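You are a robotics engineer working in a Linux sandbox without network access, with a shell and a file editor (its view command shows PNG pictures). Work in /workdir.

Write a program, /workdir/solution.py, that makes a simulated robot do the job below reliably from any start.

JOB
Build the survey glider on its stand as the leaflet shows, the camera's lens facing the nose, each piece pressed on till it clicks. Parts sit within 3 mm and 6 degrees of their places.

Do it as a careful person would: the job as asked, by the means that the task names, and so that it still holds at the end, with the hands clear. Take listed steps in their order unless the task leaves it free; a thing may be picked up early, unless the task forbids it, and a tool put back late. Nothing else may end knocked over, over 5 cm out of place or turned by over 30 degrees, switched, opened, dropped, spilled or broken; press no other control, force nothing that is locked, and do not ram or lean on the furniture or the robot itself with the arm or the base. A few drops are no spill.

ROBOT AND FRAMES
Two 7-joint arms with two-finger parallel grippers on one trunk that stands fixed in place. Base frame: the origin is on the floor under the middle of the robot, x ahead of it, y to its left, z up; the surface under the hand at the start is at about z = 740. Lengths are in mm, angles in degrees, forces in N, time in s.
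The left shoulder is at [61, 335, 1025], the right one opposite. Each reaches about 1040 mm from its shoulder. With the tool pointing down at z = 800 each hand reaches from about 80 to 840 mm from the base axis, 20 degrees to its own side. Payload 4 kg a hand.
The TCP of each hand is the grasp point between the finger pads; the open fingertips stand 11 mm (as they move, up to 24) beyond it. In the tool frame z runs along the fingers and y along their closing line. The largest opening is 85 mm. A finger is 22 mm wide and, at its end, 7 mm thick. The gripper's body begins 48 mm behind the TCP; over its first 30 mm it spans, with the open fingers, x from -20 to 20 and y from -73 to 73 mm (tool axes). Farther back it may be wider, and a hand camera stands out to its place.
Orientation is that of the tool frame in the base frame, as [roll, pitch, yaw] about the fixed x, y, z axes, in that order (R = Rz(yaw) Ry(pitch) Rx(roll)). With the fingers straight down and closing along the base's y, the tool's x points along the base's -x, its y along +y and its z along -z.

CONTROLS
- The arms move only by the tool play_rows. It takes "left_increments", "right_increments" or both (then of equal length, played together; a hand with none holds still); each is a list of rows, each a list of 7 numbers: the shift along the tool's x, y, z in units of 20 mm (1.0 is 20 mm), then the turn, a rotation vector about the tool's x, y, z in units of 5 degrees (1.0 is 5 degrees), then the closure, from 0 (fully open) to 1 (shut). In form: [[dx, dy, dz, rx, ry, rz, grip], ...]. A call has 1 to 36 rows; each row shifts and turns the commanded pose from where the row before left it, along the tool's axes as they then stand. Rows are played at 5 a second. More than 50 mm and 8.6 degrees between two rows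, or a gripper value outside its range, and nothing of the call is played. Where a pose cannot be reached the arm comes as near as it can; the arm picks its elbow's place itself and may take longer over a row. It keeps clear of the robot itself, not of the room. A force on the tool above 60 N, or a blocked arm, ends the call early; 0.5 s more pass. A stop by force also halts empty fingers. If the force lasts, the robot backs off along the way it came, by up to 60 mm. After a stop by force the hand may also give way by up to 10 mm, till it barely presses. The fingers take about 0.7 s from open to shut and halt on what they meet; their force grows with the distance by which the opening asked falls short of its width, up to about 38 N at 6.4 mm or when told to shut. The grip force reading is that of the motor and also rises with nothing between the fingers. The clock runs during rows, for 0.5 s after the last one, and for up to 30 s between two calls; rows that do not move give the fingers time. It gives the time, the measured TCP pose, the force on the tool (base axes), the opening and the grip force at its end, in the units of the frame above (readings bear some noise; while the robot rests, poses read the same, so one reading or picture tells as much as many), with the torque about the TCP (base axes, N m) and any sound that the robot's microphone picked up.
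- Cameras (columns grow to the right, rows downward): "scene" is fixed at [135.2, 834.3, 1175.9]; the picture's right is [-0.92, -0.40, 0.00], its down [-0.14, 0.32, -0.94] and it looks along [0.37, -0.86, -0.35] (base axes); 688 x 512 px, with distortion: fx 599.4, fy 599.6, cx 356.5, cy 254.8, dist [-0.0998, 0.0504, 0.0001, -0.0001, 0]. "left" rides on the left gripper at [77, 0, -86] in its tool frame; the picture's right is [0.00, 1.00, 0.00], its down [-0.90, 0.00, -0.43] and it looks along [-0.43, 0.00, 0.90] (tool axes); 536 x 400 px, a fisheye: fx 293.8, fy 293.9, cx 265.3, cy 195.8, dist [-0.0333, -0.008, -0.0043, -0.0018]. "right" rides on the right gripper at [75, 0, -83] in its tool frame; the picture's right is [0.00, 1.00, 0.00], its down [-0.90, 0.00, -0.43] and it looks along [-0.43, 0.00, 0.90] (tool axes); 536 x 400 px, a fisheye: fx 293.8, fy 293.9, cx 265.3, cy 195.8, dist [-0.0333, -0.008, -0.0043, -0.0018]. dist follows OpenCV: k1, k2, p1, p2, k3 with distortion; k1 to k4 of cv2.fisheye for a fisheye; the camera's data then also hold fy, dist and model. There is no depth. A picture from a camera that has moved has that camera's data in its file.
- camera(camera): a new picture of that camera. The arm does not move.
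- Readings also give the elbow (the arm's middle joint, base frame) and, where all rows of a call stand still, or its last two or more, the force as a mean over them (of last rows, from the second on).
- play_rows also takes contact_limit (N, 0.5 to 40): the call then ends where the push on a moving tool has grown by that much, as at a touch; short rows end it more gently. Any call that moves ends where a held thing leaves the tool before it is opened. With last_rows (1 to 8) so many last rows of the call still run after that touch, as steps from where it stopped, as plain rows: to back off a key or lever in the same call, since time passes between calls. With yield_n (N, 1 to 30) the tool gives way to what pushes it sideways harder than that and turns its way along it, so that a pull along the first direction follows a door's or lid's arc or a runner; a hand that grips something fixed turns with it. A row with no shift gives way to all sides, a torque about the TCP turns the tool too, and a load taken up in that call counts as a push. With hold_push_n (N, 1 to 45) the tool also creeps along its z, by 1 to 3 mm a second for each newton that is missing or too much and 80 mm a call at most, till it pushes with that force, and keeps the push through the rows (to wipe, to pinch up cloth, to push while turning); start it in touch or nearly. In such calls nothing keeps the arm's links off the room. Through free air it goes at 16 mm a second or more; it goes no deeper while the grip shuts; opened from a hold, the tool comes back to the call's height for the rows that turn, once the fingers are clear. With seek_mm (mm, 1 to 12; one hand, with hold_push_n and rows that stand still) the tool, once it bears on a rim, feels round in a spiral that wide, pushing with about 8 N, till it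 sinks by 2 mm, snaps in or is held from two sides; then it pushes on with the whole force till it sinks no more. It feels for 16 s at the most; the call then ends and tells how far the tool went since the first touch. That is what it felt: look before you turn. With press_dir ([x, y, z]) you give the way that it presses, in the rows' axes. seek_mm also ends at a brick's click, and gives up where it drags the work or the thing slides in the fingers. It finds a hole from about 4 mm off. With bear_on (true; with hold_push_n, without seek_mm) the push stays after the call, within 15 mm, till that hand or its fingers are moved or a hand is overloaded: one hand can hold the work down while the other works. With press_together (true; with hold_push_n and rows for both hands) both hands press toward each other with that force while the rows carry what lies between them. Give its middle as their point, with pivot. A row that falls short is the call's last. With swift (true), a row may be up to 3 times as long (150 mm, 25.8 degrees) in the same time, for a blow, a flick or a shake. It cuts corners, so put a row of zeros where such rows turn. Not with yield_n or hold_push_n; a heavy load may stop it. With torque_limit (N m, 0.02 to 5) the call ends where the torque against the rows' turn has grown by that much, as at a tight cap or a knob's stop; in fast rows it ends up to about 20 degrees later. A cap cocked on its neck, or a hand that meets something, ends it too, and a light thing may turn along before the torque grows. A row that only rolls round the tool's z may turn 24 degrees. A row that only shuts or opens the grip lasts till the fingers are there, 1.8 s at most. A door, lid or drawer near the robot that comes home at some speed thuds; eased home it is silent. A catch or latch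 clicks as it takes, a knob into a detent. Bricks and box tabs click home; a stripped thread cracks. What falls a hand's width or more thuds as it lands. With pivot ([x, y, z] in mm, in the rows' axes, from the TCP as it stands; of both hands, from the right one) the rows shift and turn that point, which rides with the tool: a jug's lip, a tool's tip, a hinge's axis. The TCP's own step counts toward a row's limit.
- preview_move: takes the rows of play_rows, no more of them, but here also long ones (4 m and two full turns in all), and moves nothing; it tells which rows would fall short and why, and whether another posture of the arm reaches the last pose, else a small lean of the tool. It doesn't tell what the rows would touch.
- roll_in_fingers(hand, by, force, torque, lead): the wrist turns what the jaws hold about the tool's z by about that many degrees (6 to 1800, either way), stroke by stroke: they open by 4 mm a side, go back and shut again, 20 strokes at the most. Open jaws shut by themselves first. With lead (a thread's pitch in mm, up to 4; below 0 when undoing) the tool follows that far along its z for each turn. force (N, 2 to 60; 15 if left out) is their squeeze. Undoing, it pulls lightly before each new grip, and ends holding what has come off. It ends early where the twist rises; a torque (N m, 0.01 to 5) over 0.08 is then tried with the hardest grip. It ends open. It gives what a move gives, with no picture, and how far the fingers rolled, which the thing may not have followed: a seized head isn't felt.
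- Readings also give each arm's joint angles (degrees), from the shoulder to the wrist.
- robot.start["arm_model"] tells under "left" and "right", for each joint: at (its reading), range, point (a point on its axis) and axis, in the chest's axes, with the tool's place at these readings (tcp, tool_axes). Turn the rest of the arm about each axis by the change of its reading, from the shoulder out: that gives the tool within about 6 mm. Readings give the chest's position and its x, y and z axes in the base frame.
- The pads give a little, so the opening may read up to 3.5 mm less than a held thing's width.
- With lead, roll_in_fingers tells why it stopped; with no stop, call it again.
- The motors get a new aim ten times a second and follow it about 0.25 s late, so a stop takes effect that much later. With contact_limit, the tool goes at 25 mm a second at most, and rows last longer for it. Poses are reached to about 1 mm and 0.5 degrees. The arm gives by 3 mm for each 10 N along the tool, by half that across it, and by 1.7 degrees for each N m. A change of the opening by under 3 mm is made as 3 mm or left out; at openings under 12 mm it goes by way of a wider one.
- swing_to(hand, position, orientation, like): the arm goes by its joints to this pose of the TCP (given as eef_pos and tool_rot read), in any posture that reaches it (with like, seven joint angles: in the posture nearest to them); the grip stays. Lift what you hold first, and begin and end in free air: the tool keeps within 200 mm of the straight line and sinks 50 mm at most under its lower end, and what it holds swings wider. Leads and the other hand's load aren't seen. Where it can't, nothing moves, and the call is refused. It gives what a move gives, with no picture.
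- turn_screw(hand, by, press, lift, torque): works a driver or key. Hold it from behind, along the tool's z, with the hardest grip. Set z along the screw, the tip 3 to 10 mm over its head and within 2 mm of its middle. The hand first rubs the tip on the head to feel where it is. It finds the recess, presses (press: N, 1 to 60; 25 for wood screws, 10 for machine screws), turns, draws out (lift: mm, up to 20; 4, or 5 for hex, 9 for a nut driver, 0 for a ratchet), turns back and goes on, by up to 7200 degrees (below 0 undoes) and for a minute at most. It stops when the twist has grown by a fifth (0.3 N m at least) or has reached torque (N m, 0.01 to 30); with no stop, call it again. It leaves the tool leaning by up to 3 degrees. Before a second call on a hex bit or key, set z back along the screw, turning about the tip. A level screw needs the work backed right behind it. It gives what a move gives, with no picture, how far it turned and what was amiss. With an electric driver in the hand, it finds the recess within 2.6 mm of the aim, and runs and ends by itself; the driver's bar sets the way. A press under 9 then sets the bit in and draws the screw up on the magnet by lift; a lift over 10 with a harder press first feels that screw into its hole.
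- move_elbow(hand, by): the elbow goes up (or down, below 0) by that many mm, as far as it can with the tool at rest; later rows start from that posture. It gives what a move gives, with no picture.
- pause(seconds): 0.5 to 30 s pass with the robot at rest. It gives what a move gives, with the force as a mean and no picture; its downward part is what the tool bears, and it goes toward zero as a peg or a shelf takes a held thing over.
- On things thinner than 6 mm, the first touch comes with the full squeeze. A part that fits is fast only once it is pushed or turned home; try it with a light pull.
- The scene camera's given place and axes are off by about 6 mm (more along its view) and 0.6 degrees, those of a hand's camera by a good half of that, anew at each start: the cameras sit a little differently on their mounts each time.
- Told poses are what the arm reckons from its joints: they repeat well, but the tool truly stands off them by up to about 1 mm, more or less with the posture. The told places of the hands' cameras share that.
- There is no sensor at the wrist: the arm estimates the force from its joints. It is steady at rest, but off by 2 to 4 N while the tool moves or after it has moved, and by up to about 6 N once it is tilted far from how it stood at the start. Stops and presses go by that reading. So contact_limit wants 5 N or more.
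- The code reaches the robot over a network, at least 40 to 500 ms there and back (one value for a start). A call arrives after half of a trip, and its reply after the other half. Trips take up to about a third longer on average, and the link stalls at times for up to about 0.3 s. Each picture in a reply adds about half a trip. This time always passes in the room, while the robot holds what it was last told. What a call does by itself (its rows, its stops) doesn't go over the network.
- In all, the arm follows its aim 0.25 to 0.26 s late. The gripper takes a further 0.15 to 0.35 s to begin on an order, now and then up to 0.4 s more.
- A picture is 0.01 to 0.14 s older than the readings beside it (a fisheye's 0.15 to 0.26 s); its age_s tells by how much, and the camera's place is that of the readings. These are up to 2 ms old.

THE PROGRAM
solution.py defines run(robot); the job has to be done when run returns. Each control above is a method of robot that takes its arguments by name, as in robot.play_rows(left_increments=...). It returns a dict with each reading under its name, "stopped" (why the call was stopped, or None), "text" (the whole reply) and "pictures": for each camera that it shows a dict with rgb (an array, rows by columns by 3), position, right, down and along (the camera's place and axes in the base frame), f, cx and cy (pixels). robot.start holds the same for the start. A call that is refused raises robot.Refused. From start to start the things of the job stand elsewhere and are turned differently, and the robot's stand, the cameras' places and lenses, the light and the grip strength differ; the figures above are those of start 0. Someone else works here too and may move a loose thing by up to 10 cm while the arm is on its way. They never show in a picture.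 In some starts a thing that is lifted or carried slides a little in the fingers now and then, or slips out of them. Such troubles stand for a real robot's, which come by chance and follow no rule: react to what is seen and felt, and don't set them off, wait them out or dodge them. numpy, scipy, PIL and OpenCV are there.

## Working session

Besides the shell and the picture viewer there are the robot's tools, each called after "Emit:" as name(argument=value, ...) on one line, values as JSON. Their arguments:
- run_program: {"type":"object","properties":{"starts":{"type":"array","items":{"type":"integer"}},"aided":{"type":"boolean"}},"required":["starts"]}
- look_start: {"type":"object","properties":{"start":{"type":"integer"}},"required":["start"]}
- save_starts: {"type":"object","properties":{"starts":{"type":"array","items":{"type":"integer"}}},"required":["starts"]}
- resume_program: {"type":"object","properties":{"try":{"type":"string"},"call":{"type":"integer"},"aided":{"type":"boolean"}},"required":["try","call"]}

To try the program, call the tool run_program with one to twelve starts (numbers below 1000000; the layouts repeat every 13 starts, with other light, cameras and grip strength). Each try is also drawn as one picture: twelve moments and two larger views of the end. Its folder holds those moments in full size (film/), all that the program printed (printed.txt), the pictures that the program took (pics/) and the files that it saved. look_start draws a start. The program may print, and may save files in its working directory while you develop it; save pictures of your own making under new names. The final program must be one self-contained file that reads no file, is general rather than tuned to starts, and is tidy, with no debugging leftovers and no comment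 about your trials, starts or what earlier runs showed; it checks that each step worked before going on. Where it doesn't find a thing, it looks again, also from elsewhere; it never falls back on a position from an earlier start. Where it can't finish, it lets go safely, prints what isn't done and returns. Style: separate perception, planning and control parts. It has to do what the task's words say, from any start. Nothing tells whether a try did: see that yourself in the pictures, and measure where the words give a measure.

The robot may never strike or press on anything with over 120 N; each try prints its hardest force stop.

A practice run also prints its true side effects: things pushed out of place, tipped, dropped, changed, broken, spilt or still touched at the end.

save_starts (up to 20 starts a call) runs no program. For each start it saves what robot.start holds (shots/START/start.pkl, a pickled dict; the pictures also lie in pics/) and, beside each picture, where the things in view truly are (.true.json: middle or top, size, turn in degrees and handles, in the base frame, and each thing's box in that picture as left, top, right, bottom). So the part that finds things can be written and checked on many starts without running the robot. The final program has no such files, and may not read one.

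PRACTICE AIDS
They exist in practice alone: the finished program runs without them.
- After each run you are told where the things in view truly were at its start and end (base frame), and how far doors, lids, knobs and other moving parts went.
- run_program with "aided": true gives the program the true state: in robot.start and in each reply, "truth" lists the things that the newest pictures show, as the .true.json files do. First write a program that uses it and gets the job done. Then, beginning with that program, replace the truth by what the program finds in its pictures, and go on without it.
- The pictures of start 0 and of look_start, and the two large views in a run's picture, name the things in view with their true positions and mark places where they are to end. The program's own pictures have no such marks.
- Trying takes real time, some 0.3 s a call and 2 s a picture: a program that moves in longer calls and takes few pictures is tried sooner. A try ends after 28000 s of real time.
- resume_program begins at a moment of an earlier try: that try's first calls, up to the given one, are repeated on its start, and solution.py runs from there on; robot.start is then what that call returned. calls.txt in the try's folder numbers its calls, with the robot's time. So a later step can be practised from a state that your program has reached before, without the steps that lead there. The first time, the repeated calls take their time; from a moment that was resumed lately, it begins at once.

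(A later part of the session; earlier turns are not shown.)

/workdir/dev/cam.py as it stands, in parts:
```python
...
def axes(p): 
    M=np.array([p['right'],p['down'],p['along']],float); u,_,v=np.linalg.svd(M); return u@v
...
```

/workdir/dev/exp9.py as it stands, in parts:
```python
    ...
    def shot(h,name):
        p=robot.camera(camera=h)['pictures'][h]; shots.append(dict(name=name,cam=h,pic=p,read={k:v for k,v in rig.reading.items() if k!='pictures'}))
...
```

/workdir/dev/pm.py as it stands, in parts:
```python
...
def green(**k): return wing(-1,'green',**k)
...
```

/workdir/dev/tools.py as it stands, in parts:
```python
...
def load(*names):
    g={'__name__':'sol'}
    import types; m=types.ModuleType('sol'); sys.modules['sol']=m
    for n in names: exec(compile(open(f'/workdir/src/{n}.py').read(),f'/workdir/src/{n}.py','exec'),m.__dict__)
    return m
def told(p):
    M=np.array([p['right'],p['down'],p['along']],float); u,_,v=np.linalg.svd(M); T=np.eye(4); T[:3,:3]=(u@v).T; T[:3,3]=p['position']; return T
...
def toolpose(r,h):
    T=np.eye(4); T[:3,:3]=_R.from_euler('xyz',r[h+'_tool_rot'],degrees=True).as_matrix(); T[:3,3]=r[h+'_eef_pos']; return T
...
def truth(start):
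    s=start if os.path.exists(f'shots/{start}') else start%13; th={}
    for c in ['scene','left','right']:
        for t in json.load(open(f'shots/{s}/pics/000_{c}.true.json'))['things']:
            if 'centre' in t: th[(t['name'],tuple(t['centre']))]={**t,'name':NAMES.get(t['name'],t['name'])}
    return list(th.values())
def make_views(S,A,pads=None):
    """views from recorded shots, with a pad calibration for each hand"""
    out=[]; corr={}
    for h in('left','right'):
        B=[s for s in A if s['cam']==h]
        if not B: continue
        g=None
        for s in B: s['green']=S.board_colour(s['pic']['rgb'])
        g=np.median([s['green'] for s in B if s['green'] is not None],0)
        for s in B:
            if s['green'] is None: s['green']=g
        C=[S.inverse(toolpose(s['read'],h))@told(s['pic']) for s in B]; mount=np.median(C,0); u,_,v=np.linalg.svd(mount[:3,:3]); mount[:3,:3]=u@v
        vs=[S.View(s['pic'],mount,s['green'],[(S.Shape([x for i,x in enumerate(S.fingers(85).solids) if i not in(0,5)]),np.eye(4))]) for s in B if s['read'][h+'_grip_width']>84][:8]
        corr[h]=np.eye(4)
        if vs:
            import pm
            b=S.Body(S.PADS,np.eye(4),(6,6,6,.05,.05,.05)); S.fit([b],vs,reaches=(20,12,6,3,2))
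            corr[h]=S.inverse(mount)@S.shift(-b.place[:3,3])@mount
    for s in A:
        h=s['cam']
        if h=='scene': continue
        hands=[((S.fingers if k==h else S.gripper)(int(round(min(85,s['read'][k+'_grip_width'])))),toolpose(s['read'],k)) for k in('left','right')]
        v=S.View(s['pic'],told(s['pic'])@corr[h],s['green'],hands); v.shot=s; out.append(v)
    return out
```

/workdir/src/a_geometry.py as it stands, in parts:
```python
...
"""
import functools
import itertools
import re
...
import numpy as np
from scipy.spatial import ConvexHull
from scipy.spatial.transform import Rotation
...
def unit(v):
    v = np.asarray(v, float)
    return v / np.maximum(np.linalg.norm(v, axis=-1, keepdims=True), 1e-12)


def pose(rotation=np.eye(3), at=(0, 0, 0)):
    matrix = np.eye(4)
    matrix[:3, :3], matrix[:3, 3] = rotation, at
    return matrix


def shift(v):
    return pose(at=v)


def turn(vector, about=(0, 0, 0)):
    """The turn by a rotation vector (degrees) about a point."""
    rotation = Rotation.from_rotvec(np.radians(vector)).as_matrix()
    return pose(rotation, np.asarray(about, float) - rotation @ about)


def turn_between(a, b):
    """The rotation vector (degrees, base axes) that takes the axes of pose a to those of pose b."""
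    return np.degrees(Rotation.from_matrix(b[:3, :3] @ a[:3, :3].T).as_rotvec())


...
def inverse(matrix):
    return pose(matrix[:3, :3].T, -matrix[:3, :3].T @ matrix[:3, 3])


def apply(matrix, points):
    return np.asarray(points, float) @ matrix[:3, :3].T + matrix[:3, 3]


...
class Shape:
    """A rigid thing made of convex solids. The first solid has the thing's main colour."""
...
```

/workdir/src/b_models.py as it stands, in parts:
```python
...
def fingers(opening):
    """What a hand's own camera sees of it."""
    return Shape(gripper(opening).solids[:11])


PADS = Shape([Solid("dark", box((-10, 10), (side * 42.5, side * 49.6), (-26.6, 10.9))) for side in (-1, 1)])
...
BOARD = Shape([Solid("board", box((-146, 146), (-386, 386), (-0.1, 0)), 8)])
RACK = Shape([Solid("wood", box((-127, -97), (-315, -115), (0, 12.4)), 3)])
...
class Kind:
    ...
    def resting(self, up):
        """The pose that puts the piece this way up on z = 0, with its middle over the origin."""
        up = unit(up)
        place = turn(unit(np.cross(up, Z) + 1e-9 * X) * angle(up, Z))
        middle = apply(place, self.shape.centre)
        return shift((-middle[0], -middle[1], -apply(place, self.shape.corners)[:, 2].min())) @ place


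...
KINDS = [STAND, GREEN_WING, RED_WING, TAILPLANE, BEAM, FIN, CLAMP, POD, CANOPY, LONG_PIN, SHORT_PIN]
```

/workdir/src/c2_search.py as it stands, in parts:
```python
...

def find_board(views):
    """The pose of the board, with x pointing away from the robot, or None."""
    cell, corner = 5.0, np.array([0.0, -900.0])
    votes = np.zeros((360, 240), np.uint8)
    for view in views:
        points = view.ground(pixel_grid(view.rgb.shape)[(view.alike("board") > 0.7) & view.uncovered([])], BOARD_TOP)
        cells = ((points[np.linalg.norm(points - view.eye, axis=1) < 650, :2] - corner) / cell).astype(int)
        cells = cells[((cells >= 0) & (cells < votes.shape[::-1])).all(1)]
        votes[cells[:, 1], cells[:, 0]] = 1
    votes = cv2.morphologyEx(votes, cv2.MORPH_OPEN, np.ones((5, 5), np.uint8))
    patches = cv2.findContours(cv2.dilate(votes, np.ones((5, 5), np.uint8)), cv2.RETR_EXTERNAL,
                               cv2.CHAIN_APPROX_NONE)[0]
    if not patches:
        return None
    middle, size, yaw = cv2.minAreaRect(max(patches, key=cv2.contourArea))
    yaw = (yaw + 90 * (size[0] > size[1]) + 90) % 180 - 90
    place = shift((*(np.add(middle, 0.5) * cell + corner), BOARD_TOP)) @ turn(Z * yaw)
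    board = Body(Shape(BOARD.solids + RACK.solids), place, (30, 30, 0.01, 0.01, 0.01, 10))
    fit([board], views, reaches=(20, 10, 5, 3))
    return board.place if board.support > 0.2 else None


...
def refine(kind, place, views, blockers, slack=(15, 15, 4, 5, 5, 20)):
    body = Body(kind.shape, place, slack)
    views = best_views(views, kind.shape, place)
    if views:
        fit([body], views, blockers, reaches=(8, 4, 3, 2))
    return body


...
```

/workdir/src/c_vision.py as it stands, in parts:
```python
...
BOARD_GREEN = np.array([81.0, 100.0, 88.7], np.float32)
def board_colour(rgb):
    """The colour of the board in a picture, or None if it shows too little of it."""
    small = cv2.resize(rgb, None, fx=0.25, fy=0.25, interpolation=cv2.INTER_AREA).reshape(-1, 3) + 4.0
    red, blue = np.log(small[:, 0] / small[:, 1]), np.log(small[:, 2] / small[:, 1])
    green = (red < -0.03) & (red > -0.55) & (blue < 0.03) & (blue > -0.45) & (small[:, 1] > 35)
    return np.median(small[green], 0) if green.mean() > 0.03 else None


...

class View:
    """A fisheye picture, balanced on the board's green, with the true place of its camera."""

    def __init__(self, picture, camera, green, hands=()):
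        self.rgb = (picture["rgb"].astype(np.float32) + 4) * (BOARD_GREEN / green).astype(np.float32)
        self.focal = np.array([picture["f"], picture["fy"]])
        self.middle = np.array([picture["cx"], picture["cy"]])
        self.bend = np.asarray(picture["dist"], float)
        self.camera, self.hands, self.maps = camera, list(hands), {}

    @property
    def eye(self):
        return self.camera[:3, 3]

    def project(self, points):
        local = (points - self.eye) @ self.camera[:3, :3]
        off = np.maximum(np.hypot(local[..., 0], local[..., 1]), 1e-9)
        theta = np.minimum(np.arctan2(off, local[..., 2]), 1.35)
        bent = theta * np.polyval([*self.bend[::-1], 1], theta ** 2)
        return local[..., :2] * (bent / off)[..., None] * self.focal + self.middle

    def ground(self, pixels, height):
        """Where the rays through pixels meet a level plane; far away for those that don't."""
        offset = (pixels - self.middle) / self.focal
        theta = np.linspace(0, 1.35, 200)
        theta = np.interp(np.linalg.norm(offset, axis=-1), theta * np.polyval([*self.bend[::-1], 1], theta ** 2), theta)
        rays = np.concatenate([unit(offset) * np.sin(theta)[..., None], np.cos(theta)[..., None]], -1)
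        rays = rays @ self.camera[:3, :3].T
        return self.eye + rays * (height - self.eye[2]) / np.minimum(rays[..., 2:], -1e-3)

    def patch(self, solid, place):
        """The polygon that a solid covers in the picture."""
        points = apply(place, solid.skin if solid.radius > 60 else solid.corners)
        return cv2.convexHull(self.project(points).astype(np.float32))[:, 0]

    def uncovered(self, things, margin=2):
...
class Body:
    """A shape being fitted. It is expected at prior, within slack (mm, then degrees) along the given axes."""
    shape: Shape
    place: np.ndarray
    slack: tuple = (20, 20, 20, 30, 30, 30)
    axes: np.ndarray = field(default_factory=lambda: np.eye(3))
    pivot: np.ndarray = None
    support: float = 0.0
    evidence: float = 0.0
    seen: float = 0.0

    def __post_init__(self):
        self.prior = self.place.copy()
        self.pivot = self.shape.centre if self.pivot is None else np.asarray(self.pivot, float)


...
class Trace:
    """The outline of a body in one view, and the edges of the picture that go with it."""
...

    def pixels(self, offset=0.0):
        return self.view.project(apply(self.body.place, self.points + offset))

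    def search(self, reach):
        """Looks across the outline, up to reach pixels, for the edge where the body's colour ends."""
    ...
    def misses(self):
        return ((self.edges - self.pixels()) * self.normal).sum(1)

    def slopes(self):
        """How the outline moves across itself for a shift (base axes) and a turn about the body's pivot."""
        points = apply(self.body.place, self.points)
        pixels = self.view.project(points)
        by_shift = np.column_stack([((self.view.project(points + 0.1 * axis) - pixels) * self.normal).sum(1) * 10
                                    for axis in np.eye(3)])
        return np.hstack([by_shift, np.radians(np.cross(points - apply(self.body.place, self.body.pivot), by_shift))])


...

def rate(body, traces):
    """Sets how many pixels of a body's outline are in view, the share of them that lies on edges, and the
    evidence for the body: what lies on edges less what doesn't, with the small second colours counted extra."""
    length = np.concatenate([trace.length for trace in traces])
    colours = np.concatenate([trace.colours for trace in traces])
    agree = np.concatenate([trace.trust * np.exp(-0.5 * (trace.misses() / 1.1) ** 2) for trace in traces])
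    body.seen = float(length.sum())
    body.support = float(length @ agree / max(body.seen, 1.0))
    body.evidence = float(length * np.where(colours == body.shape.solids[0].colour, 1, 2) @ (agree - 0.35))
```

```bash
cd /workdir; export OMP_NUM_THREADS=1; python3 - <<'E'
s=open('src/c_vision.py').read()
i=s.index('class View:'); j=s.index('    def project(')
s=s[:i]+'''class View:
    """A hand camera's fisheye picture, balanced on the board's green.

    mount is the camera's pose in the tool frame; hands are the (shape, pose) of the hands that may hide things.
    """

    def __init__(self, picture, tool, mount, green, hands=()):
        self.rgb = (picture["rgb"].astype(np.float32) + 4) * (BOARD_GREEN / green).astype(np.float32)
        self.focal = np.array([picture["f"], picture["fy"]])
        self.middle = np.array([picture["cx"], picture["cy"]])
        self.bend = np.asarray(picture["dist"], float)
        self.tool, self.mount, self.hands, self.maps = tool, mount, list(hands), {}

    @property
    def camera(self):
        return self.tool @ self.mount

    @property
    def eye(self):
        return self.camera[:3, 3]

    def seen_from(self, tool, hands):
        """The same picture, taken to be made with the hand elsewhere."""
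        view = copy.copy(self)
        view.tool, view.hands = tool, hands
        return view

'''+s[j:]
i=s.index('    def slopes(self):'); j=s.index('def rate(')
s=s[:i]+'''    def slopes(self, pivot):
        """How the outline moves across itself for a shift of the body and for a turn about a point (base axes)."""
        points = apply(self.body.place, self.points)
        pixels = self.view.project(points + np.vstack([np.zeros(3), 0.1 * np.eye(3)])[:, None])
        by_shift = 10 * ((pixels[1:] - pixels[0]) * self.normal).sum(-1).T
        return np.hstack([by_shift, np.radians(np.cross(points - pivot, by_shift))])

    def weights(self, spread):
        return self.trust * np.minimum(self.length / 3, 1.5) / ((1 + (self.misses() / spread) ** 2) * (0.3 + spread)) ** 2


def offset(place, prior, pivot=(0, 0, 0)):
    """The shift and turn that lead from a pose to another."""
    return np.r_[apply(prior, pivot) - apply(place, pivot), turn_between(place, prior)]


def fit(bodies, views, blockers=(), reaches=(10, 5, 3, 2), loose=()):
    """Moves the bodies till their outlines lie on the edges in all views, and rates each body.

    loose lists (views, slack): the common mount of these views is fitted too, within that slack about the TCP.
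    """
    group = {view: len(bodies) + i for i, (members, _) in enumerate(loose) for view in members}
    mounts = [members[0].mount for members, _ in loose]
    for reach in reaches:
        traces = [(i, Trace(view, body, [*blockers, *[(b.shape, b.place) for b in bodies if b is not body]]))
                  for i, body in enumerate(bodies) for view in views]
        for spread in (0.7 * reach, 0.35 * reach):
            for _, trace in traces:
                trace.search(reach)
            for _ in range(2):
                stiffness = [np.kron(np.eye(2), b.axes) / np.square(b.slack) @ np.kron(np.eye(2), b.axes.T) for b in bodies]
                stiffness += [np.diag(1 / np.square(slack)) for _, slack in loose]
                matrix = block_diag(*stiffness)
                pull = matrix @ np.concatenate(
                    [offset(b.place, b.prior, b.pivot) for b in bodies]
                    + [offset(np.eye(4), mount @ inverse(members[0].mount)) for mount, (members, _) in zip(mounts, loose)])
                for i, trace in traces:
                    slopes = np.zeros((len(trace.points), len(pull) // 6, 6))
                    slopes[:, i] = trace.slopes(apply(bodies[i].place, bodies[i].pivot))
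                    if trace.view in group:
                        tool = trace.view.tool
                        slopes[:, group[trace.view]] = -trace.slopes(tool[:3, 3]) @ np.kron(np.eye(2), tool[:3, :3])
                    slopes = slopes.reshape(-1, len(pull))
                    weighted = slopes.T * trace.weights(spread)
                    matrix, pull = matrix + weighted @ slopes, pull + weighted @ trace.misses()
                steps = np.linalg.solve(matrix, pull).reshape(-1, 6)
                for body, step in zip(bodies, steps):
                    body.place = shift(step[:3]) @ turn(step[3:], apply(body.place, body.pivot)) @ body.place
                for view, i in group.items():
                    view.mount = shift(steps[i, :3]) @ turn(steps[i, 3:]) @ view.mount
    for i, body in enumerate(bodies):
        rate(body, [trace for j, trace in traces if j == i])


'''+s[j:]
s=s.replace('''        local = (points - self.eye) @ self.camera[:3, :3]
''','''        local = apply(inverse(self.camera), points)
''')
s=s.replace("    body.seen = float(length.sum())\n","    body.traces, body.seen = traces, float(length.sum())\n")
s=s.replace("    seen: float = 0.0\n","    seen: float = 0.0\n    traces: list = None\n")
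s=s.replace("        offset = (pixels - self.middle) / self.focal","        off = (pixels - self.middle) / self.focal").replace("np.linalg.norm(offset, axis=-1), theta","np.linalg.norm(off, axis=-1), theta").replace("[unit(offset) *","[unit(off) *").replace("def pixels(self, offset=0.0):\n        return self.view.project(apply(self.body.place, self.points + offset))","def pixels(self, aside=0.0):\n        return self.view.project(apply(self.body.place, self.points + aside))")
open('src/c_vision.py','w').write(s)
s=open('src/a_geometry.py').read()
s=s.replace("import functools\n","import copy\nimport functools\n").replace("from scipy.spatial import ConvexHull","from scipy.linalg import block_diag\nfrom scipy.spatial import ConvexHull")
open('src/a_geometry.py','w').write(s)
s=open('src/c2_search.py').read()
s=s.replace('''def find_board(views):
    """The pose of the board, with x pointing away from the robot, or None."""''','''def calibrate_on_pads(views):
    """Shifts the common mount of one open hand's views till the finger pads stand where the pictures show them."""
    rest = Shape([solid for i, solid in enumerate(fingers(85).solids) if i not in (0, 5)])
    pads = Body(PADS, np.eye(4), (6, 6, 6, 0.01, 0.01, 0.01))
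    fit([pads], [view.seen_from(np.eye(4), [(rest, np.eye(4))]) for view in views], reaches=(20, 12, 6, 3, 2))
    for view in views:
        view.mount = shift(-pads.place[:3, 3]) @ view.mount


def calibrate_on_board(board, view_sets):
    """Turns each hand's mount about the pads till all views agree on the board. Gives the board's pose."""
    body = Body(Shape(BOARD.solids + RACK.solids), board, (5, 5, 0.1, 0.01, 0.01, 2))
    fit([body], sum(view_sets, []), reaches=(6, 4, 3),
        loose=[(views, (0.01, 0.01, 0.01, 0.1, 0.1, 0.1)) for views in view_sets])
    return body.place


def find_board(views):
    """The pose of the board, with x pointing away from the robot, or None."""''')
open('src/c2_search.py','w').write(s)
s=open('dev/tools.py').read()
i=s.index('def make_views')
s=s[:i]+'''def make_views(S,A,cal=True):
    out=[]
    for h in('left','right'):
        B=[s for s in A if s['cam']==h]
        if not B: continue
        for s in B: s['green']=S.board_colour(s['pic']['rgb'])
        g=np.median([s['green'] for s in B if s['green'] is not None],0)
        C=[S.inverse(toolpose(s['read'],h))@told(s['pic']) for s in B]; mount=np.median(C,0); u,_,v=np.linalg.svd(mount[:3,:3]); mount[:3,:3]=u@v
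        vs=[]
        for s in B:
            hands=[((S.fingers if k==h else S.gripper)(int(round(min(85,s['read'][k+'_grip_width'])))),toolpose(s['read'],k)) for k in('left','right')]
            v=S.View(s['pic'],told(s['pic'])@S.inverse(mount),mount,g if s['green'] is None else s['green'],hands); v.shot=s; vs.append(v)
        o=[v for v in vs if v.shot['read'][h+'_grip_width']>84][:8]
        if o: S.calibrate_on_pads(o)
        for v in vs: v.mount=o[0].mount if o else mount
        out+=vs
    return out
'''
open('dev/tools.py','w').write(s)
E
cat > dev/cal3.py <<'E'
from tools import *
S=load('a_geometry','b_models','c_vision','c2_search'); from sol import *
import glob
ims=[]
for st in range(1,7):
    A=pickle.load(open(glob.glob(f'runs/010_start{st}/shots.pkl')[-1],'rb')); views=make_views(S,A); T=truth(st)
    board=find_board(views); sets=[[v for v in views if v.shot['cam']==h] for h in('left','right')]
    def errs():
        out=[]
        for vs,names in zip(sets,(['wing clamp','camera pod'],['tailplane','red-tipped wing'])):
            for n in names:
                t=[t for t in T if t['name']==n][0]; k=[k for k in KINDS if k.name==n][0]; c=np.array(t['centre']); B=[]
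                for yaw in range(0,360,90):
                    p=turn(Z*(yaw+t['yaw']))@k.resting(Z); p=shift(c-apply(p,k.shape.centre))@p; B.append(refine(k,p,vs,[]))
                b=max(B,key=lambda b:b.evidence); out.append(apply(b.place,k.shape.centre)-c)
        return np.round(out,1).tolist()
    print(st,errs()); m=[vs[0].mount for vs in sets]
    b=calibrate_on_board(board,sets); print(' ',errs(),b[:2,3].round(1),[turn_between(a,vs[0].mount).round(2) for a,vs in zip(m,sets)])
    body=Body(Shape(BOARD.solids+RACK.solids),b,(.01,)*6); fit([body],views,reaches=(4,))
    P=np.vstack([t.points for t in body.traces]); mm=np.concatenate([t.misses()*np.linalg.norm(apply(b,t.points)-t.view.eye,axis=1)/294 for t in body.traces]); w=np.concatenate([t.trust for t in body.traces]); col=np.concatenate([t.colours for t in body.traces])
    print('   ',[round(np.median(mm[k&(w>.5)]),2) for k in((P[:,0]<-145.9),(P[:,0]>145.9),(P[:,1]<-385.9),(P[:,1]>385.9),(col=='wood')&(P[:,0]<-126.9),(col=='wood')&(P[:,0]>-97.1),(col=='wood')&(P[:,1]<-314.9),(col=='wood')&(P[:,1]>-115.1))],round(body.support,2))
E
python3 dev/cal3.py 2>&1 | sed 's/np.float64//g' | grep -v -i warn
```

```text
1 [[0.5, 1.2, -0.7], [0.4, 1.4, -0.2], [0.9, 1.9, -0.5], [-0.3, 2.3, 0.0]]
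  [[-0.3, 0.8, -0.6], [-0.3, 1.0, -0.1], [0.0, 0.1, -0.4], [-1.1, 0.5, 0.4]] [499.9  -9.7] [array([-0.12,  0.05, -0.24]), array([ 0.15, -0.37,  0.01])]
    [(-0.38), (-0.51), (-0.03), (-0.03), (-0.56), (-1.87), (0.95), (0.02)] 0.81
2 [[-1.6, -0.6, -2.3], [-1.4, -1.0, -2.8], [-1.3, 0.7, -2.6], [-2.3, 0.4, -2.2]]
  [[0.3, 0.6, -1.2], [0.4, 0.1, -1.0], [-0.1, -0.4, -1.2], [-1.3, -1.0, -0.2]] [649.7 -10.1] [array([ 0.42, -0.23, -0.1 ]), array([-0.3 , -0.24,  0.07])]
    [(-0.35), (-0.78), (-0.19), (-0.34), (-2.67), (-0.95), (0.49), (-1.06)] 0.82
3 [[-0.5, -2.1, -0.7], [-1.3, -2.2, -1.4], [-2.6, 1.5, -4.0], [-2.3, 0.9, -1.9]]
  [[-0.1, -0.4, -0.6], [-1.1, -0.9, -0.4], [-1.2, -0.1, 0.5], [-1.6, 0.8, 1.4]] [449.2  -9.7] [array([ 0.02, -0.42, -0.14]), array([-0.12, -0.51, -0.14])]
    [(-0.72), (-0.42), (-0.92), (-1.43), (-0.93), (-3.21), (0.63), (0.27)] 0.76
4 [[-0.4, -0.1, -0.7], [-0.7, 0.0, -1.8], [-1.9, -1.2, -0.9], [-1.8, -1.6, -1.3]]
Traceback (most recent call last):
  File "/workdir/dev/cal3.py", line 18, in <module>
    b=calibrate_on_board(board,sets); print(' ',errs(),b[:2,3].round(1),[turn_between(a,vs[0].mount).round(2) for a,vs in zip(m,sets)])
  File "/workdir/src/c2_search.py", line 17, in calibrate_on_board
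    body = Body(Shape(BOARD.solids + RACK.solids), board, (5, 5, 0.1, 0.01, 0.01, 2))
  File "<string>", line 12, in __init__
  File "/workdir/src/c_vision.py", line 137, in __post_init__
    self.prior = self.place.copy()
                 ^^^^^^^^^^^^^^^
AttributeError: 'NoneType' object has no attribute 'copy'
```

```bash
cd /workdir; ls -la . src dev; wc -l src/*.py; cat src/a_geometry.py
```

```text
.:
total 56
drwxr-xr-x  9 agent agent  4096 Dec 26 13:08 .
drwxr-xr-x 22 root  root   4096 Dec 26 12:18 ..
drwxr-xr-x  2 agent agent  4096 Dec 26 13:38 dev
drwxr-xr-x  2 agent agent  4096 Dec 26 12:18 pics
drwxr-xr-x 16 agent agent  4096 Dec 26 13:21 runs
drwxr-xr-x 35 agent agent  4096 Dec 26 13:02 shots
-rw-r--r--  1 agent agent 17734 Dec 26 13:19 solution.py
drwxr-xr-x  2 agent agent  4096 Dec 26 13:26 src
drwxr-xr-x  3 agent agent  4096 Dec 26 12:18 start0
drwxr-xr-x  2 agent agent  4096 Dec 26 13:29 v

dev:
total 84
drwxr-xr-x 2 agent agent 4096 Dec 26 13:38 .
drwxr-xr-x 9 agent agent 4096 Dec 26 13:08 ..
-rw-r--r-- 1 agent agent 5879 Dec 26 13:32 ba.py
-rw-r--r-- 1 agent agent 1096 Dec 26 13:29 ba_show.py
-rw-r--r-- 1 agent agent 3251 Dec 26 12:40 base.py
-rw-r--r-- 1 agent agent 1159 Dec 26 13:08 cal1.py
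-rw-r--r-- 1 agent agent  522 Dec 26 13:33 cal2.py
-rw-r--r-- 1 agent agent 1735 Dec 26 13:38 cal3.py
-rw-r--r-- 1 agent agent 1663 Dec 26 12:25 cam.py
-rw-r--r-- 1 agent agent 1612 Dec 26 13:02 colstat.py
-rw-r--r-- 1 agent agent  886 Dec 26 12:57 crops.py
-rw-r--r-- 1 agent agent 1495 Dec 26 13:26 det1.py
-rw-r--r-- 1 agent agent 1566 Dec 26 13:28 det2.py
-rw-r--r-- 1 agent agent  552 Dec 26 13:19 elb.py
-rw-r--r-- 1 agent agent 1135 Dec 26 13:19 exp9.py
-rw-r--r-- 1 agent agent 2898 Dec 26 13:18 grip1.py
-rw-r--r-- 1 agent agent  374 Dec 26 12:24 lay.py
-rw-r--r-- 1 agent agent 3484 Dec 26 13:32 pm.py
-rw-r--r-- 1 agent agent  743 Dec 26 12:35 sheet.py
-rw-r--r-- 1 agent agent 3143 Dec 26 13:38 tools.py

src:
total 60
drwxr-xr-x 2 agent agent  4096 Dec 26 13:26 .
drwxr-xr-x 9 agent agent  4096 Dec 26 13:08 ..
-rw-r--r-- 1 agent agent  7351 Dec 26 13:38 a_geometry.py
-rw-r--r-- 1 agent agent  7382 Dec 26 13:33 b_models.py
-rw-r--r-- 1 agent agent  9873 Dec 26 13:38 c2_search.py
-rw-r--r-- 1 agent agent 14725 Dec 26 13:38 c_vision.py
-rw-r--r-- 1 agent agent  3417 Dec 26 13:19 d_arms.py
-rw-r--r-- 1 agent agent  2733 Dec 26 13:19 f_control.py
  180 src/a_geometry.py
  153 src/b_models.py
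  178 src/c2_search.py
  282 src/c_vision.py
   68 src/d_arms.py
   60 src/f_control.py
  921 total
"""Builds the survey glider on its stand.

Every piece is found in the hand cameras by fitting a model of its outline, picked up, passed to the
other hand if it lies on its side, lined up over its seat under both cameras and pressed on till it
clicks. Lengths are in mm, angles in degrees, forces in N; a pose is a 4 x 4 matrix.
"""
import copy
import functools
import itertools
import re
from dataclasses import dataclass, field

import cv2
import numpy as np
from scipy.linalg import block_diag
from scipy.spatial import ConvexHull
from scipy.spatial.transform import Rotation

# ======================================================================================================
# Geometry
# ======================================================================================================

X, Y, Z = np.eye(3)


def unit(v):
    v = np.asarray(v, float)
    return v / np.maximum(np.linalg.norm(v, axis=-1, keepdims=True), 1e-12)


def pose(rotation=np.eye(3), at=(0, 0, 0)):
    matrix = np.eye(4)
    matrix[:3, :3], matrix[:3, 3] = rotation, at
    return matrix


def shift(v):
    return pose(at=v)


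def turn(vector, about=(0, 0, 0)):
    """The turn by a rotation vector (degrees) about a point."""
    rotation = Rotation.from_rotvec(np.radians(vector)).as_matrix()
    return pose(rotation, np.asarray(about, float) - rotation @ about)


def turn_between(a, b):
    """The rotation vector (degrees, base axes) that takes the axes of pose a to those of pose b."""
    return np.degrees(Rotation.from_matrix(b[:3, :3] @ a[:3, :3].T).as_rotvec())


def frame(y, z, at=(0, 0, 0)):
    """The pose with this z axis, and with its y axis as near to y as can be."""
    z = unit(z)
    x = unit(np.cross(y, z))
    return pose(np.column_stack([x, np.cross(z, x), z]), at)


def inverse(matrix):
    return pose(matrix[:3, :3].T, -matrix[:3, :3].T @ matrix[:3, 3])


def apply(matrix, points):
    return np.asarray(points, float) @ matrix[:3, :3].T + matrix[:3, 3]


def angle(a, b):
    return float(np.degrees(np.arccos(np.clip(unit(a) @ unit(b), -1, 1))))


def apart(a, b, point=(0, 0, 0)):
    """How far two poses of a thing differ: the distance at one of its points, and the angle."""
    return float(np.linalg.norm(apply(a, point) - apply(b, point))), float(np.linalg.norm(turn_between(a, b)))


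def ramp(value, low, high):
    return np.clip((value - low) / (high - low), 0, 1)


class Solid:
    """A convex piece of one colour, with its face planes and with points sampled along its edges."""

    def __init__(self, colour, corners, spacing=2.0):
        self.colour, self.corners = colour, np.asarray(corners, float)
        hull = ConvexHull(self.corners)
        self.planes = np.unique(hull.equations.round(6), axis=0)
        self.centre = (self.corners.min(0) + self.corners.max(0)) / 2
        self.radius = np.linalg.norm(self.corners - self.centre, axis=1).max()
        face, slot = np.nonzero(hull.neighbors > np.arange(len(hull.neighbors))[:, None])
        sides = np.stack([hull.equations[face, :3], hull.equations[hull.neighbors[face, slot], :3]], 1)
        ends = np.stack([hull.simplices[face, (slot + 1) % 3], hull.simplices[face, (slot + 2) % 3]], 1)
        bent = (sides[:, 0] * sides[:, 1]).sum(1) < 0.99999
        sides, ends = sides[bent], ends[bent]
        lengths = np.linalg.norm(self.corners[ends[:, 1]] - self.corners[ends[:, 0]], axis=1)
        counts = np.maximum(1, np.round(lengths / spacing)).astype(int)
        edge = np.repeat(np.arange(len(ends)), counts)
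        self.ends, self.sides = ends[edge], sides[edge]
        self.share = np.concatenate([(np.arange(n) + 0.5) / n for n in counts])[:, None]
        span = self.corners[self.ends[:, 1]] - self.corners[self.ends[:, 0]]
        self.points = self.corners[self.ends[:, 0]] + self.share * span
        self.steps = span / counts[edge, None]
        self.skin = np.vstack([self.corners, self.points])

    def distance(self, points):
        """Signed distance of points; too small rather than too large beside an edge."""
        return (points @ self.planes[:, :3].T + self.planes[:, 3]).max(-1)

    def entry(self, eye, rays):
        """How far each unit ray from the eye goes till it enters; infinite where it misses."""
        result = np.full(len(rays), np.inf)
        offset = self.centre - eye
        near = np.nonzero(offset @ offset - (rays @ offset) ** 2 < self.radius ** 2)[0]
        if len(near):
            slope = rays[near] @ self.planes[:, :3].T
            depth = -(self.planes[:, :3] @ eye + self.planes[:, 3]) / np.where(slope == 0, 1e-12, slope)
            enter = np.where(slope < 0, depth, -np.inf).max(1)
            leave = np.where(slope >= 0, depth, np.inf).min(1)
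            result[near] = np.where((enter < leave) & (enter > 0), enter, np.inf)
        return result


class Shape:
    """A rigid thing made of convex solids. The first solid has the thing's main colour."""

    def __init__(self, solids):
        self.solids = solids
        self.corners = np.vstack([solid.corners for solid in solids])
        self.centre = (self.corners.min(0) + self.corners.max(0)) / 2
        self.radius = np.linalg.norm(self.corners - self.centre, axis=1).max()
        self.centres = np.array([solid.centre for solid in solids])
        self.radii = np.array([solid.radius for solid in solids])


def gap(shape, place, others, limit=15.0):
    """The clearance, up to limit, between a placed shape and a list of (shape, pose); below 0 in overlap."""
    best = limit
    for other, other_place in others:
        there = inverse(other_place) @ place
        centres = apply(there, shape.centres)
        loose = np.linalg.norm(centres[:, None] - other.centres, axis=2) - shape.radii[:, None] - other.radii
        back = inverse(there)
        for i, j in zip(*np.nonzero(loose < best)):
            a, b = shape.solids[i], other.solids[j]
            if b.distance(centres[i]) - a.radius > best or a.distance(apply(back, b.centre)) - b.radius > best:
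                continue
            for solid, points in ((b, apply(there, a.skin)), (a, apply(back, b.skin))):
                points = points[((points - solid.centre) ** 2).sum(1) < (solid.radius + max(best, 0)) ** 2]
                if len(points):
                    best = min(best, solid.distance(points).min())
    return float(best)


def circle(radius, centre=(0, 0), sides=24):
    around = np.linspace(0, 2 * np.pi, sides, endpoint=False)
    return np.column_stack([np.cos(around), np.sin(around)]) * radius + centre


def rounded(half_x, half_y, radius, sides=16):
    """The outline of a rectangle with round corners."""
    return np.vstack([circle(radius, (sx * (half_x - radius), sy * (half_y - radius)), sides)
                      for sx in (-1, 1) for sy in (-1, 1)])


def stack(*layers):
    """The corners of (outline, height) layers."""
    return np.vstack([np.column_stack([outline, np.full(len(outline), z)]) for outline, z in layers])


def prism(outline, bottom, top):
    return stack((outline, bottom), (outline, top))


def box(xs, ys, zs):
    return np.array(list(itertools.product(xs, ys, zs)), float)


def lathe(profile, centre=(0, 0), sides=24):
    """The corners of a round thing with a profile of (radius, height)."""
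    return stack(*[(circle(radius, centre, sides), z) for radius, z in profile])
```

```bash
cd /workdir; cat src/b_models.py
```

```text
# ======================================================================================================
# Models: the gripper, the workplace and the kit
# ======================================================================================================

TABLE_TOP, BOARD_TOP = 740.0, 748.6
FULL_OPENING = 85.0


def fingertip(opening):
    """How far the fingertips stand beyond the TCP."""
    return np.sqrt(57.49 ** 2 - (opening / 2 - 5.6) ** 2) - 33.2


def plate(outline, half_thickness):
    """The corners of an outline in y and z, given a thickness along x."""
    return prism(np.array(outline, float), -half_thickness, half_thickness)[:, [2, 0, 1]]


@functools.lru_cache(None)
def gripper(opening):
    """A hand with its camera and wrist, in the tool frame, for a whole number of mm between the pads."""
    h, tip = opening / 2, fingertip(opening)
    knee = (55 + 7 * np.sqrt(opening / FULL_OPENING), -70 - 24 * opening / FULL_OPENING)
    finger = [plate([(h, tip), (h + 7, tip), (h + 7, tip - 37.5), (h, tip - 37.5)], 11),
              plate([(h + 7, tip - 2), (h + 10, tip - 3), (h + 15, tip - 37), (h + 7, tip - 37)], 8),
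              plate([(h + 1, tip - 38), (h + 16, tip - 37), (h + 30, tip - 52), (h + 1, tip - 52)], 14),
              plate(np.vstack([circle(6.5, (h + 7, tip - 45), 8), circle(7, (13, -84), 8)]), 19.5),
              plate(np.vstack([circle(7, (h + 26, tip - 57), 8), circle(7, knee, 8), [(24, -96)]]), 14)]
    body = [stack((rounded(28, 32, 5, 4), -72), (circle(38, sides=12), -92), (circle(40, sides=12), -140)),
            prism(circle(48, sides=12), -350, -135),
            box((-54, -30), (-22, 22), (-120, -80)),
            box((30, 84), (-47, 47), (-165, -133))]
    camera = [box((30, 68), (-8, 8), (-122, -98)),
              apply(shift((82, 0, -97)) @ turn((0, -25.5, 0)), box((-16, 16), (-16, 16), (-16, 8)))]
    pieces = finger + [corners * [1, -1, 1] for corners in finger] + body + camera
    return Shape([Solid("dark", corners, 3 if i < 10 else 12) for i, corners in enumerate(pieces)])


@functools.lru_cache(None)
def fingers(opening):
    """What a hand's own camera sees of it."""
    return Shape(gripper(opening).solids[:11])


PADS = Shape([Solid("dark", box((-10, 10), (side * 42.5, side * 49.6), (-26.6, 10.9))) for side in (-1, 1)])


def hub(bottom=0.0, top=19.2):
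    """A piece with round ends that goes over two pins."""
    return prism(np.vstack([circle(9.3, (10, 0)), circle(9.3, (-10, 0))]), bottom, top)


def aerofoil(y, front, back, top):
    chord = back - front
    return [(front, y, 2.4), (front, y, 0.55 * top + 0.5), (front + 0.15 * chord, y, top), (front + 0.4 * chord, y, top),
            (back, y, 3.4), (back, y, 2.4), (front + 0.35 * chord, y, 0)]


def pin(colour, length):
    shaft = lathe([(5.6, 0.2), (5.9, 0.6), (5.9, length - 0.6), (5.6, length - 0.2)])
    return [Solid(colour, shaft), Solid(colour, lathe([(5.9, 17.4), (7.3, 19), (7.3, 20.6), (5.9, 22.2)]))]


def wing(side, tip_colour, lug):
    tip = [(x, y, z) for y in (186.1, 190.3) for x, z in ((12, 0), (-25.3, 0), (-10.1, 26.6), (-28.3, 26.6))]
    pieces = [("white", aerofoil(25.7, 27, -27.8, 9) + aerofoil(186.1, 12, -25.3, 7.4)),
              ("white", box((-19, 19), (10, 25.7), (0, 19.2))), ("white", hub(*lug)),
              ("white", box((-14, 14), (5, 11), lug)), (tip_colour, tip)]
    return [Solid(colour, np.multiply(corners, [1, side, 1])) for colour, corners in pieces]


def beam():
    nose = [(x, y * side) for x, y in ((110, 9.3), (120, 6.8), (126, 4.4), (129.6, 0.8)) for side in (-1, 1)]
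    rings = [Solid("blue", prism(circle(8.9, (x, 0)), 18, 19.1)) for x in (40, 20, -60, -80)]
    return [Solid("red", prism(np.vstack([circle(9.3, (-100, 0)), nose]), 0, 19)), *rings]


def stand():
    posts = [Solid("grey", prism(circle(8.7, (x, 0)), 9, 49.8)) for x in (-100, 100)]
    pegs = [Solid(None, lathe([(6, 49.8), (6, 66), (4.5, 67.6)], (x, 0))) for x in (-100, 100)]
    return [Solid("grey", prism(rounded(121.6, 37.2, 8.6), 0.4, 9.2), 3), *posts, *pegs]


def tailplane():
    blade = np.array(aerofoil(8, 17.4, -19.1, 7) + aerofoil(72.3, -2, -24.3, 7))
    return [Solid("white", hub()), Solid("white", blade), Solid("white", blade * [1, -1, 1])]


def fin():
    blade = [(x, y, z) for y in (-2.7, 2.7) for x, z in ((18.6, 19.2), (-18.7, 19.2), (-10.2, 69.7), (-29.9, 69.7))]
    return [Solid("red", hub(0, 20)), Solid("red", blade)]


def canopy():
    layers = ((1, 0), (1, 10), (0.97, 17.8), (0.85, 23), (0.62, 26.7), (0.28, 28.7))
    return [Solid("teal", stack(*[(circle(size, sides=32) * [19.6, 11.6], z) for size, z in layers]))]


def pod():
    body = stack((rounded(14, 12.9, 2), 0.4), (rounded(14, 12.9, 2), 28), (rounded(12.9, 11.8, 2), 29.1))
    return [Solid("yellow", body), Solid("dark", plate(circle(7.6, (0, 18.2)), 3.75) + [17.75, 0, 0]),
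            Solid("dark", prism(circle(6.5), 0.35, 1))]


BOARD = Shape([Solid("board", box((-146, 146), (-386, 386), (-0.1, 0)), 8)])
RACK = Shape([Solid("wood", box((-127, -97), (-315, -115), (0, 12.4)), 3)])
LEAFLET = Shape([Solid("white", [(x, y, z) for y in (-210, 210) for x, z in ((0, 8), (2, 8), (148, 265), (150, 265))], 8),
                 Solid(None, [(x, y, z) for y in (-210, 210) for x, z in ((3, 0), (150, 262), (195, 0))], 40)])


@dataclass(eq=False)
class Kind:
    """A kind of piece. Its x axis points to the glider's nose, z up, and the origin is under its hole or holes.

    ups are the ways up it can lie, the usual one first; twins are the turns that leave it the same.
    """
    name: str
    shape: Shape
    ups: list
    twins: list = field(default_factory=lambda: [np.eye(4)])
    count: int = 1

    @property
    def colour(self):
        return self.shape.solids[0].colour

    def resting(self, up):
        """The pose that puts the piece this way up on z = 0, with its middle over the origin."""
        up = unit(up)
        place = turn(unit(np.cross(up, Z) + 1e-9 * X) * angle(up, Z))
        middle = apply(place, self.shape.centre)
        return shift((-middle[0], -middle[1], -apply(place, self.shape.corners)[:, 2].min())) @ place


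def spins(count, flip_about=None):
    """Equal turns about z; with flip_about, also those after a turn end over end about that height."""
    turns = [turn(Z * 360 * i / count) for i in range(count)]
    return turns if flip_about is None else turns + [t @ turn(Y * 180, Z * flip_about) for t in turns]


STAND = Kind("stand", Shape(stand()), [Z], spins(2))
BEAM = Kind("beam", Shape(beam()), [Z, Y, -Y, -Z])
GREEN_WING = Kind("green-tipped wing", Shape(wing(-1, "green", (0, 9.8))), [Z, (0, -0.04, -1)])
RED_WING = Kind("red-tipped wing", Shape(wing(1, "red", (9.8, 19.6))), [Z, (0, 0.04, -1)])
TAILPLANE = Kind("tailplane", Shape(tailplane()), [Z, (0, 0.24, -1), (0, -0.24, -1)])
FIN = Kind("fin", Shape(fin()), [(0, 1, -0.125), (0, -1, -0.125), Z])
CLAMP = Kind("wing clamp", Shape([Solid("orange", hub())]), [Z, Y], spins(2, 9.8))
POD = Kind("camera pod", Shape(pod()), [Z, Y, -Y, X, -Z])
CANOPY = Kind("canopy", Shape(canopy()), [(0, 1, -0.05), Z], spins(2))
LONG_PIN = Kind("long pin", Shape(pin("blue", 59.6)), [(0, 1, -0.038), Z], spins(4), 4)
SHORT_PIN = Kind("short pin", Shape(pin("dark", 39.6)), [Y, Z], spins(4, 19.8), 2)
KINDS = [STAND, GREEN_WING, RED_WING, TAILPLANE, BEAM, FIN, CLAMP, POD, CANOPY, LONG_PIN, SHORT_PIN]
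```

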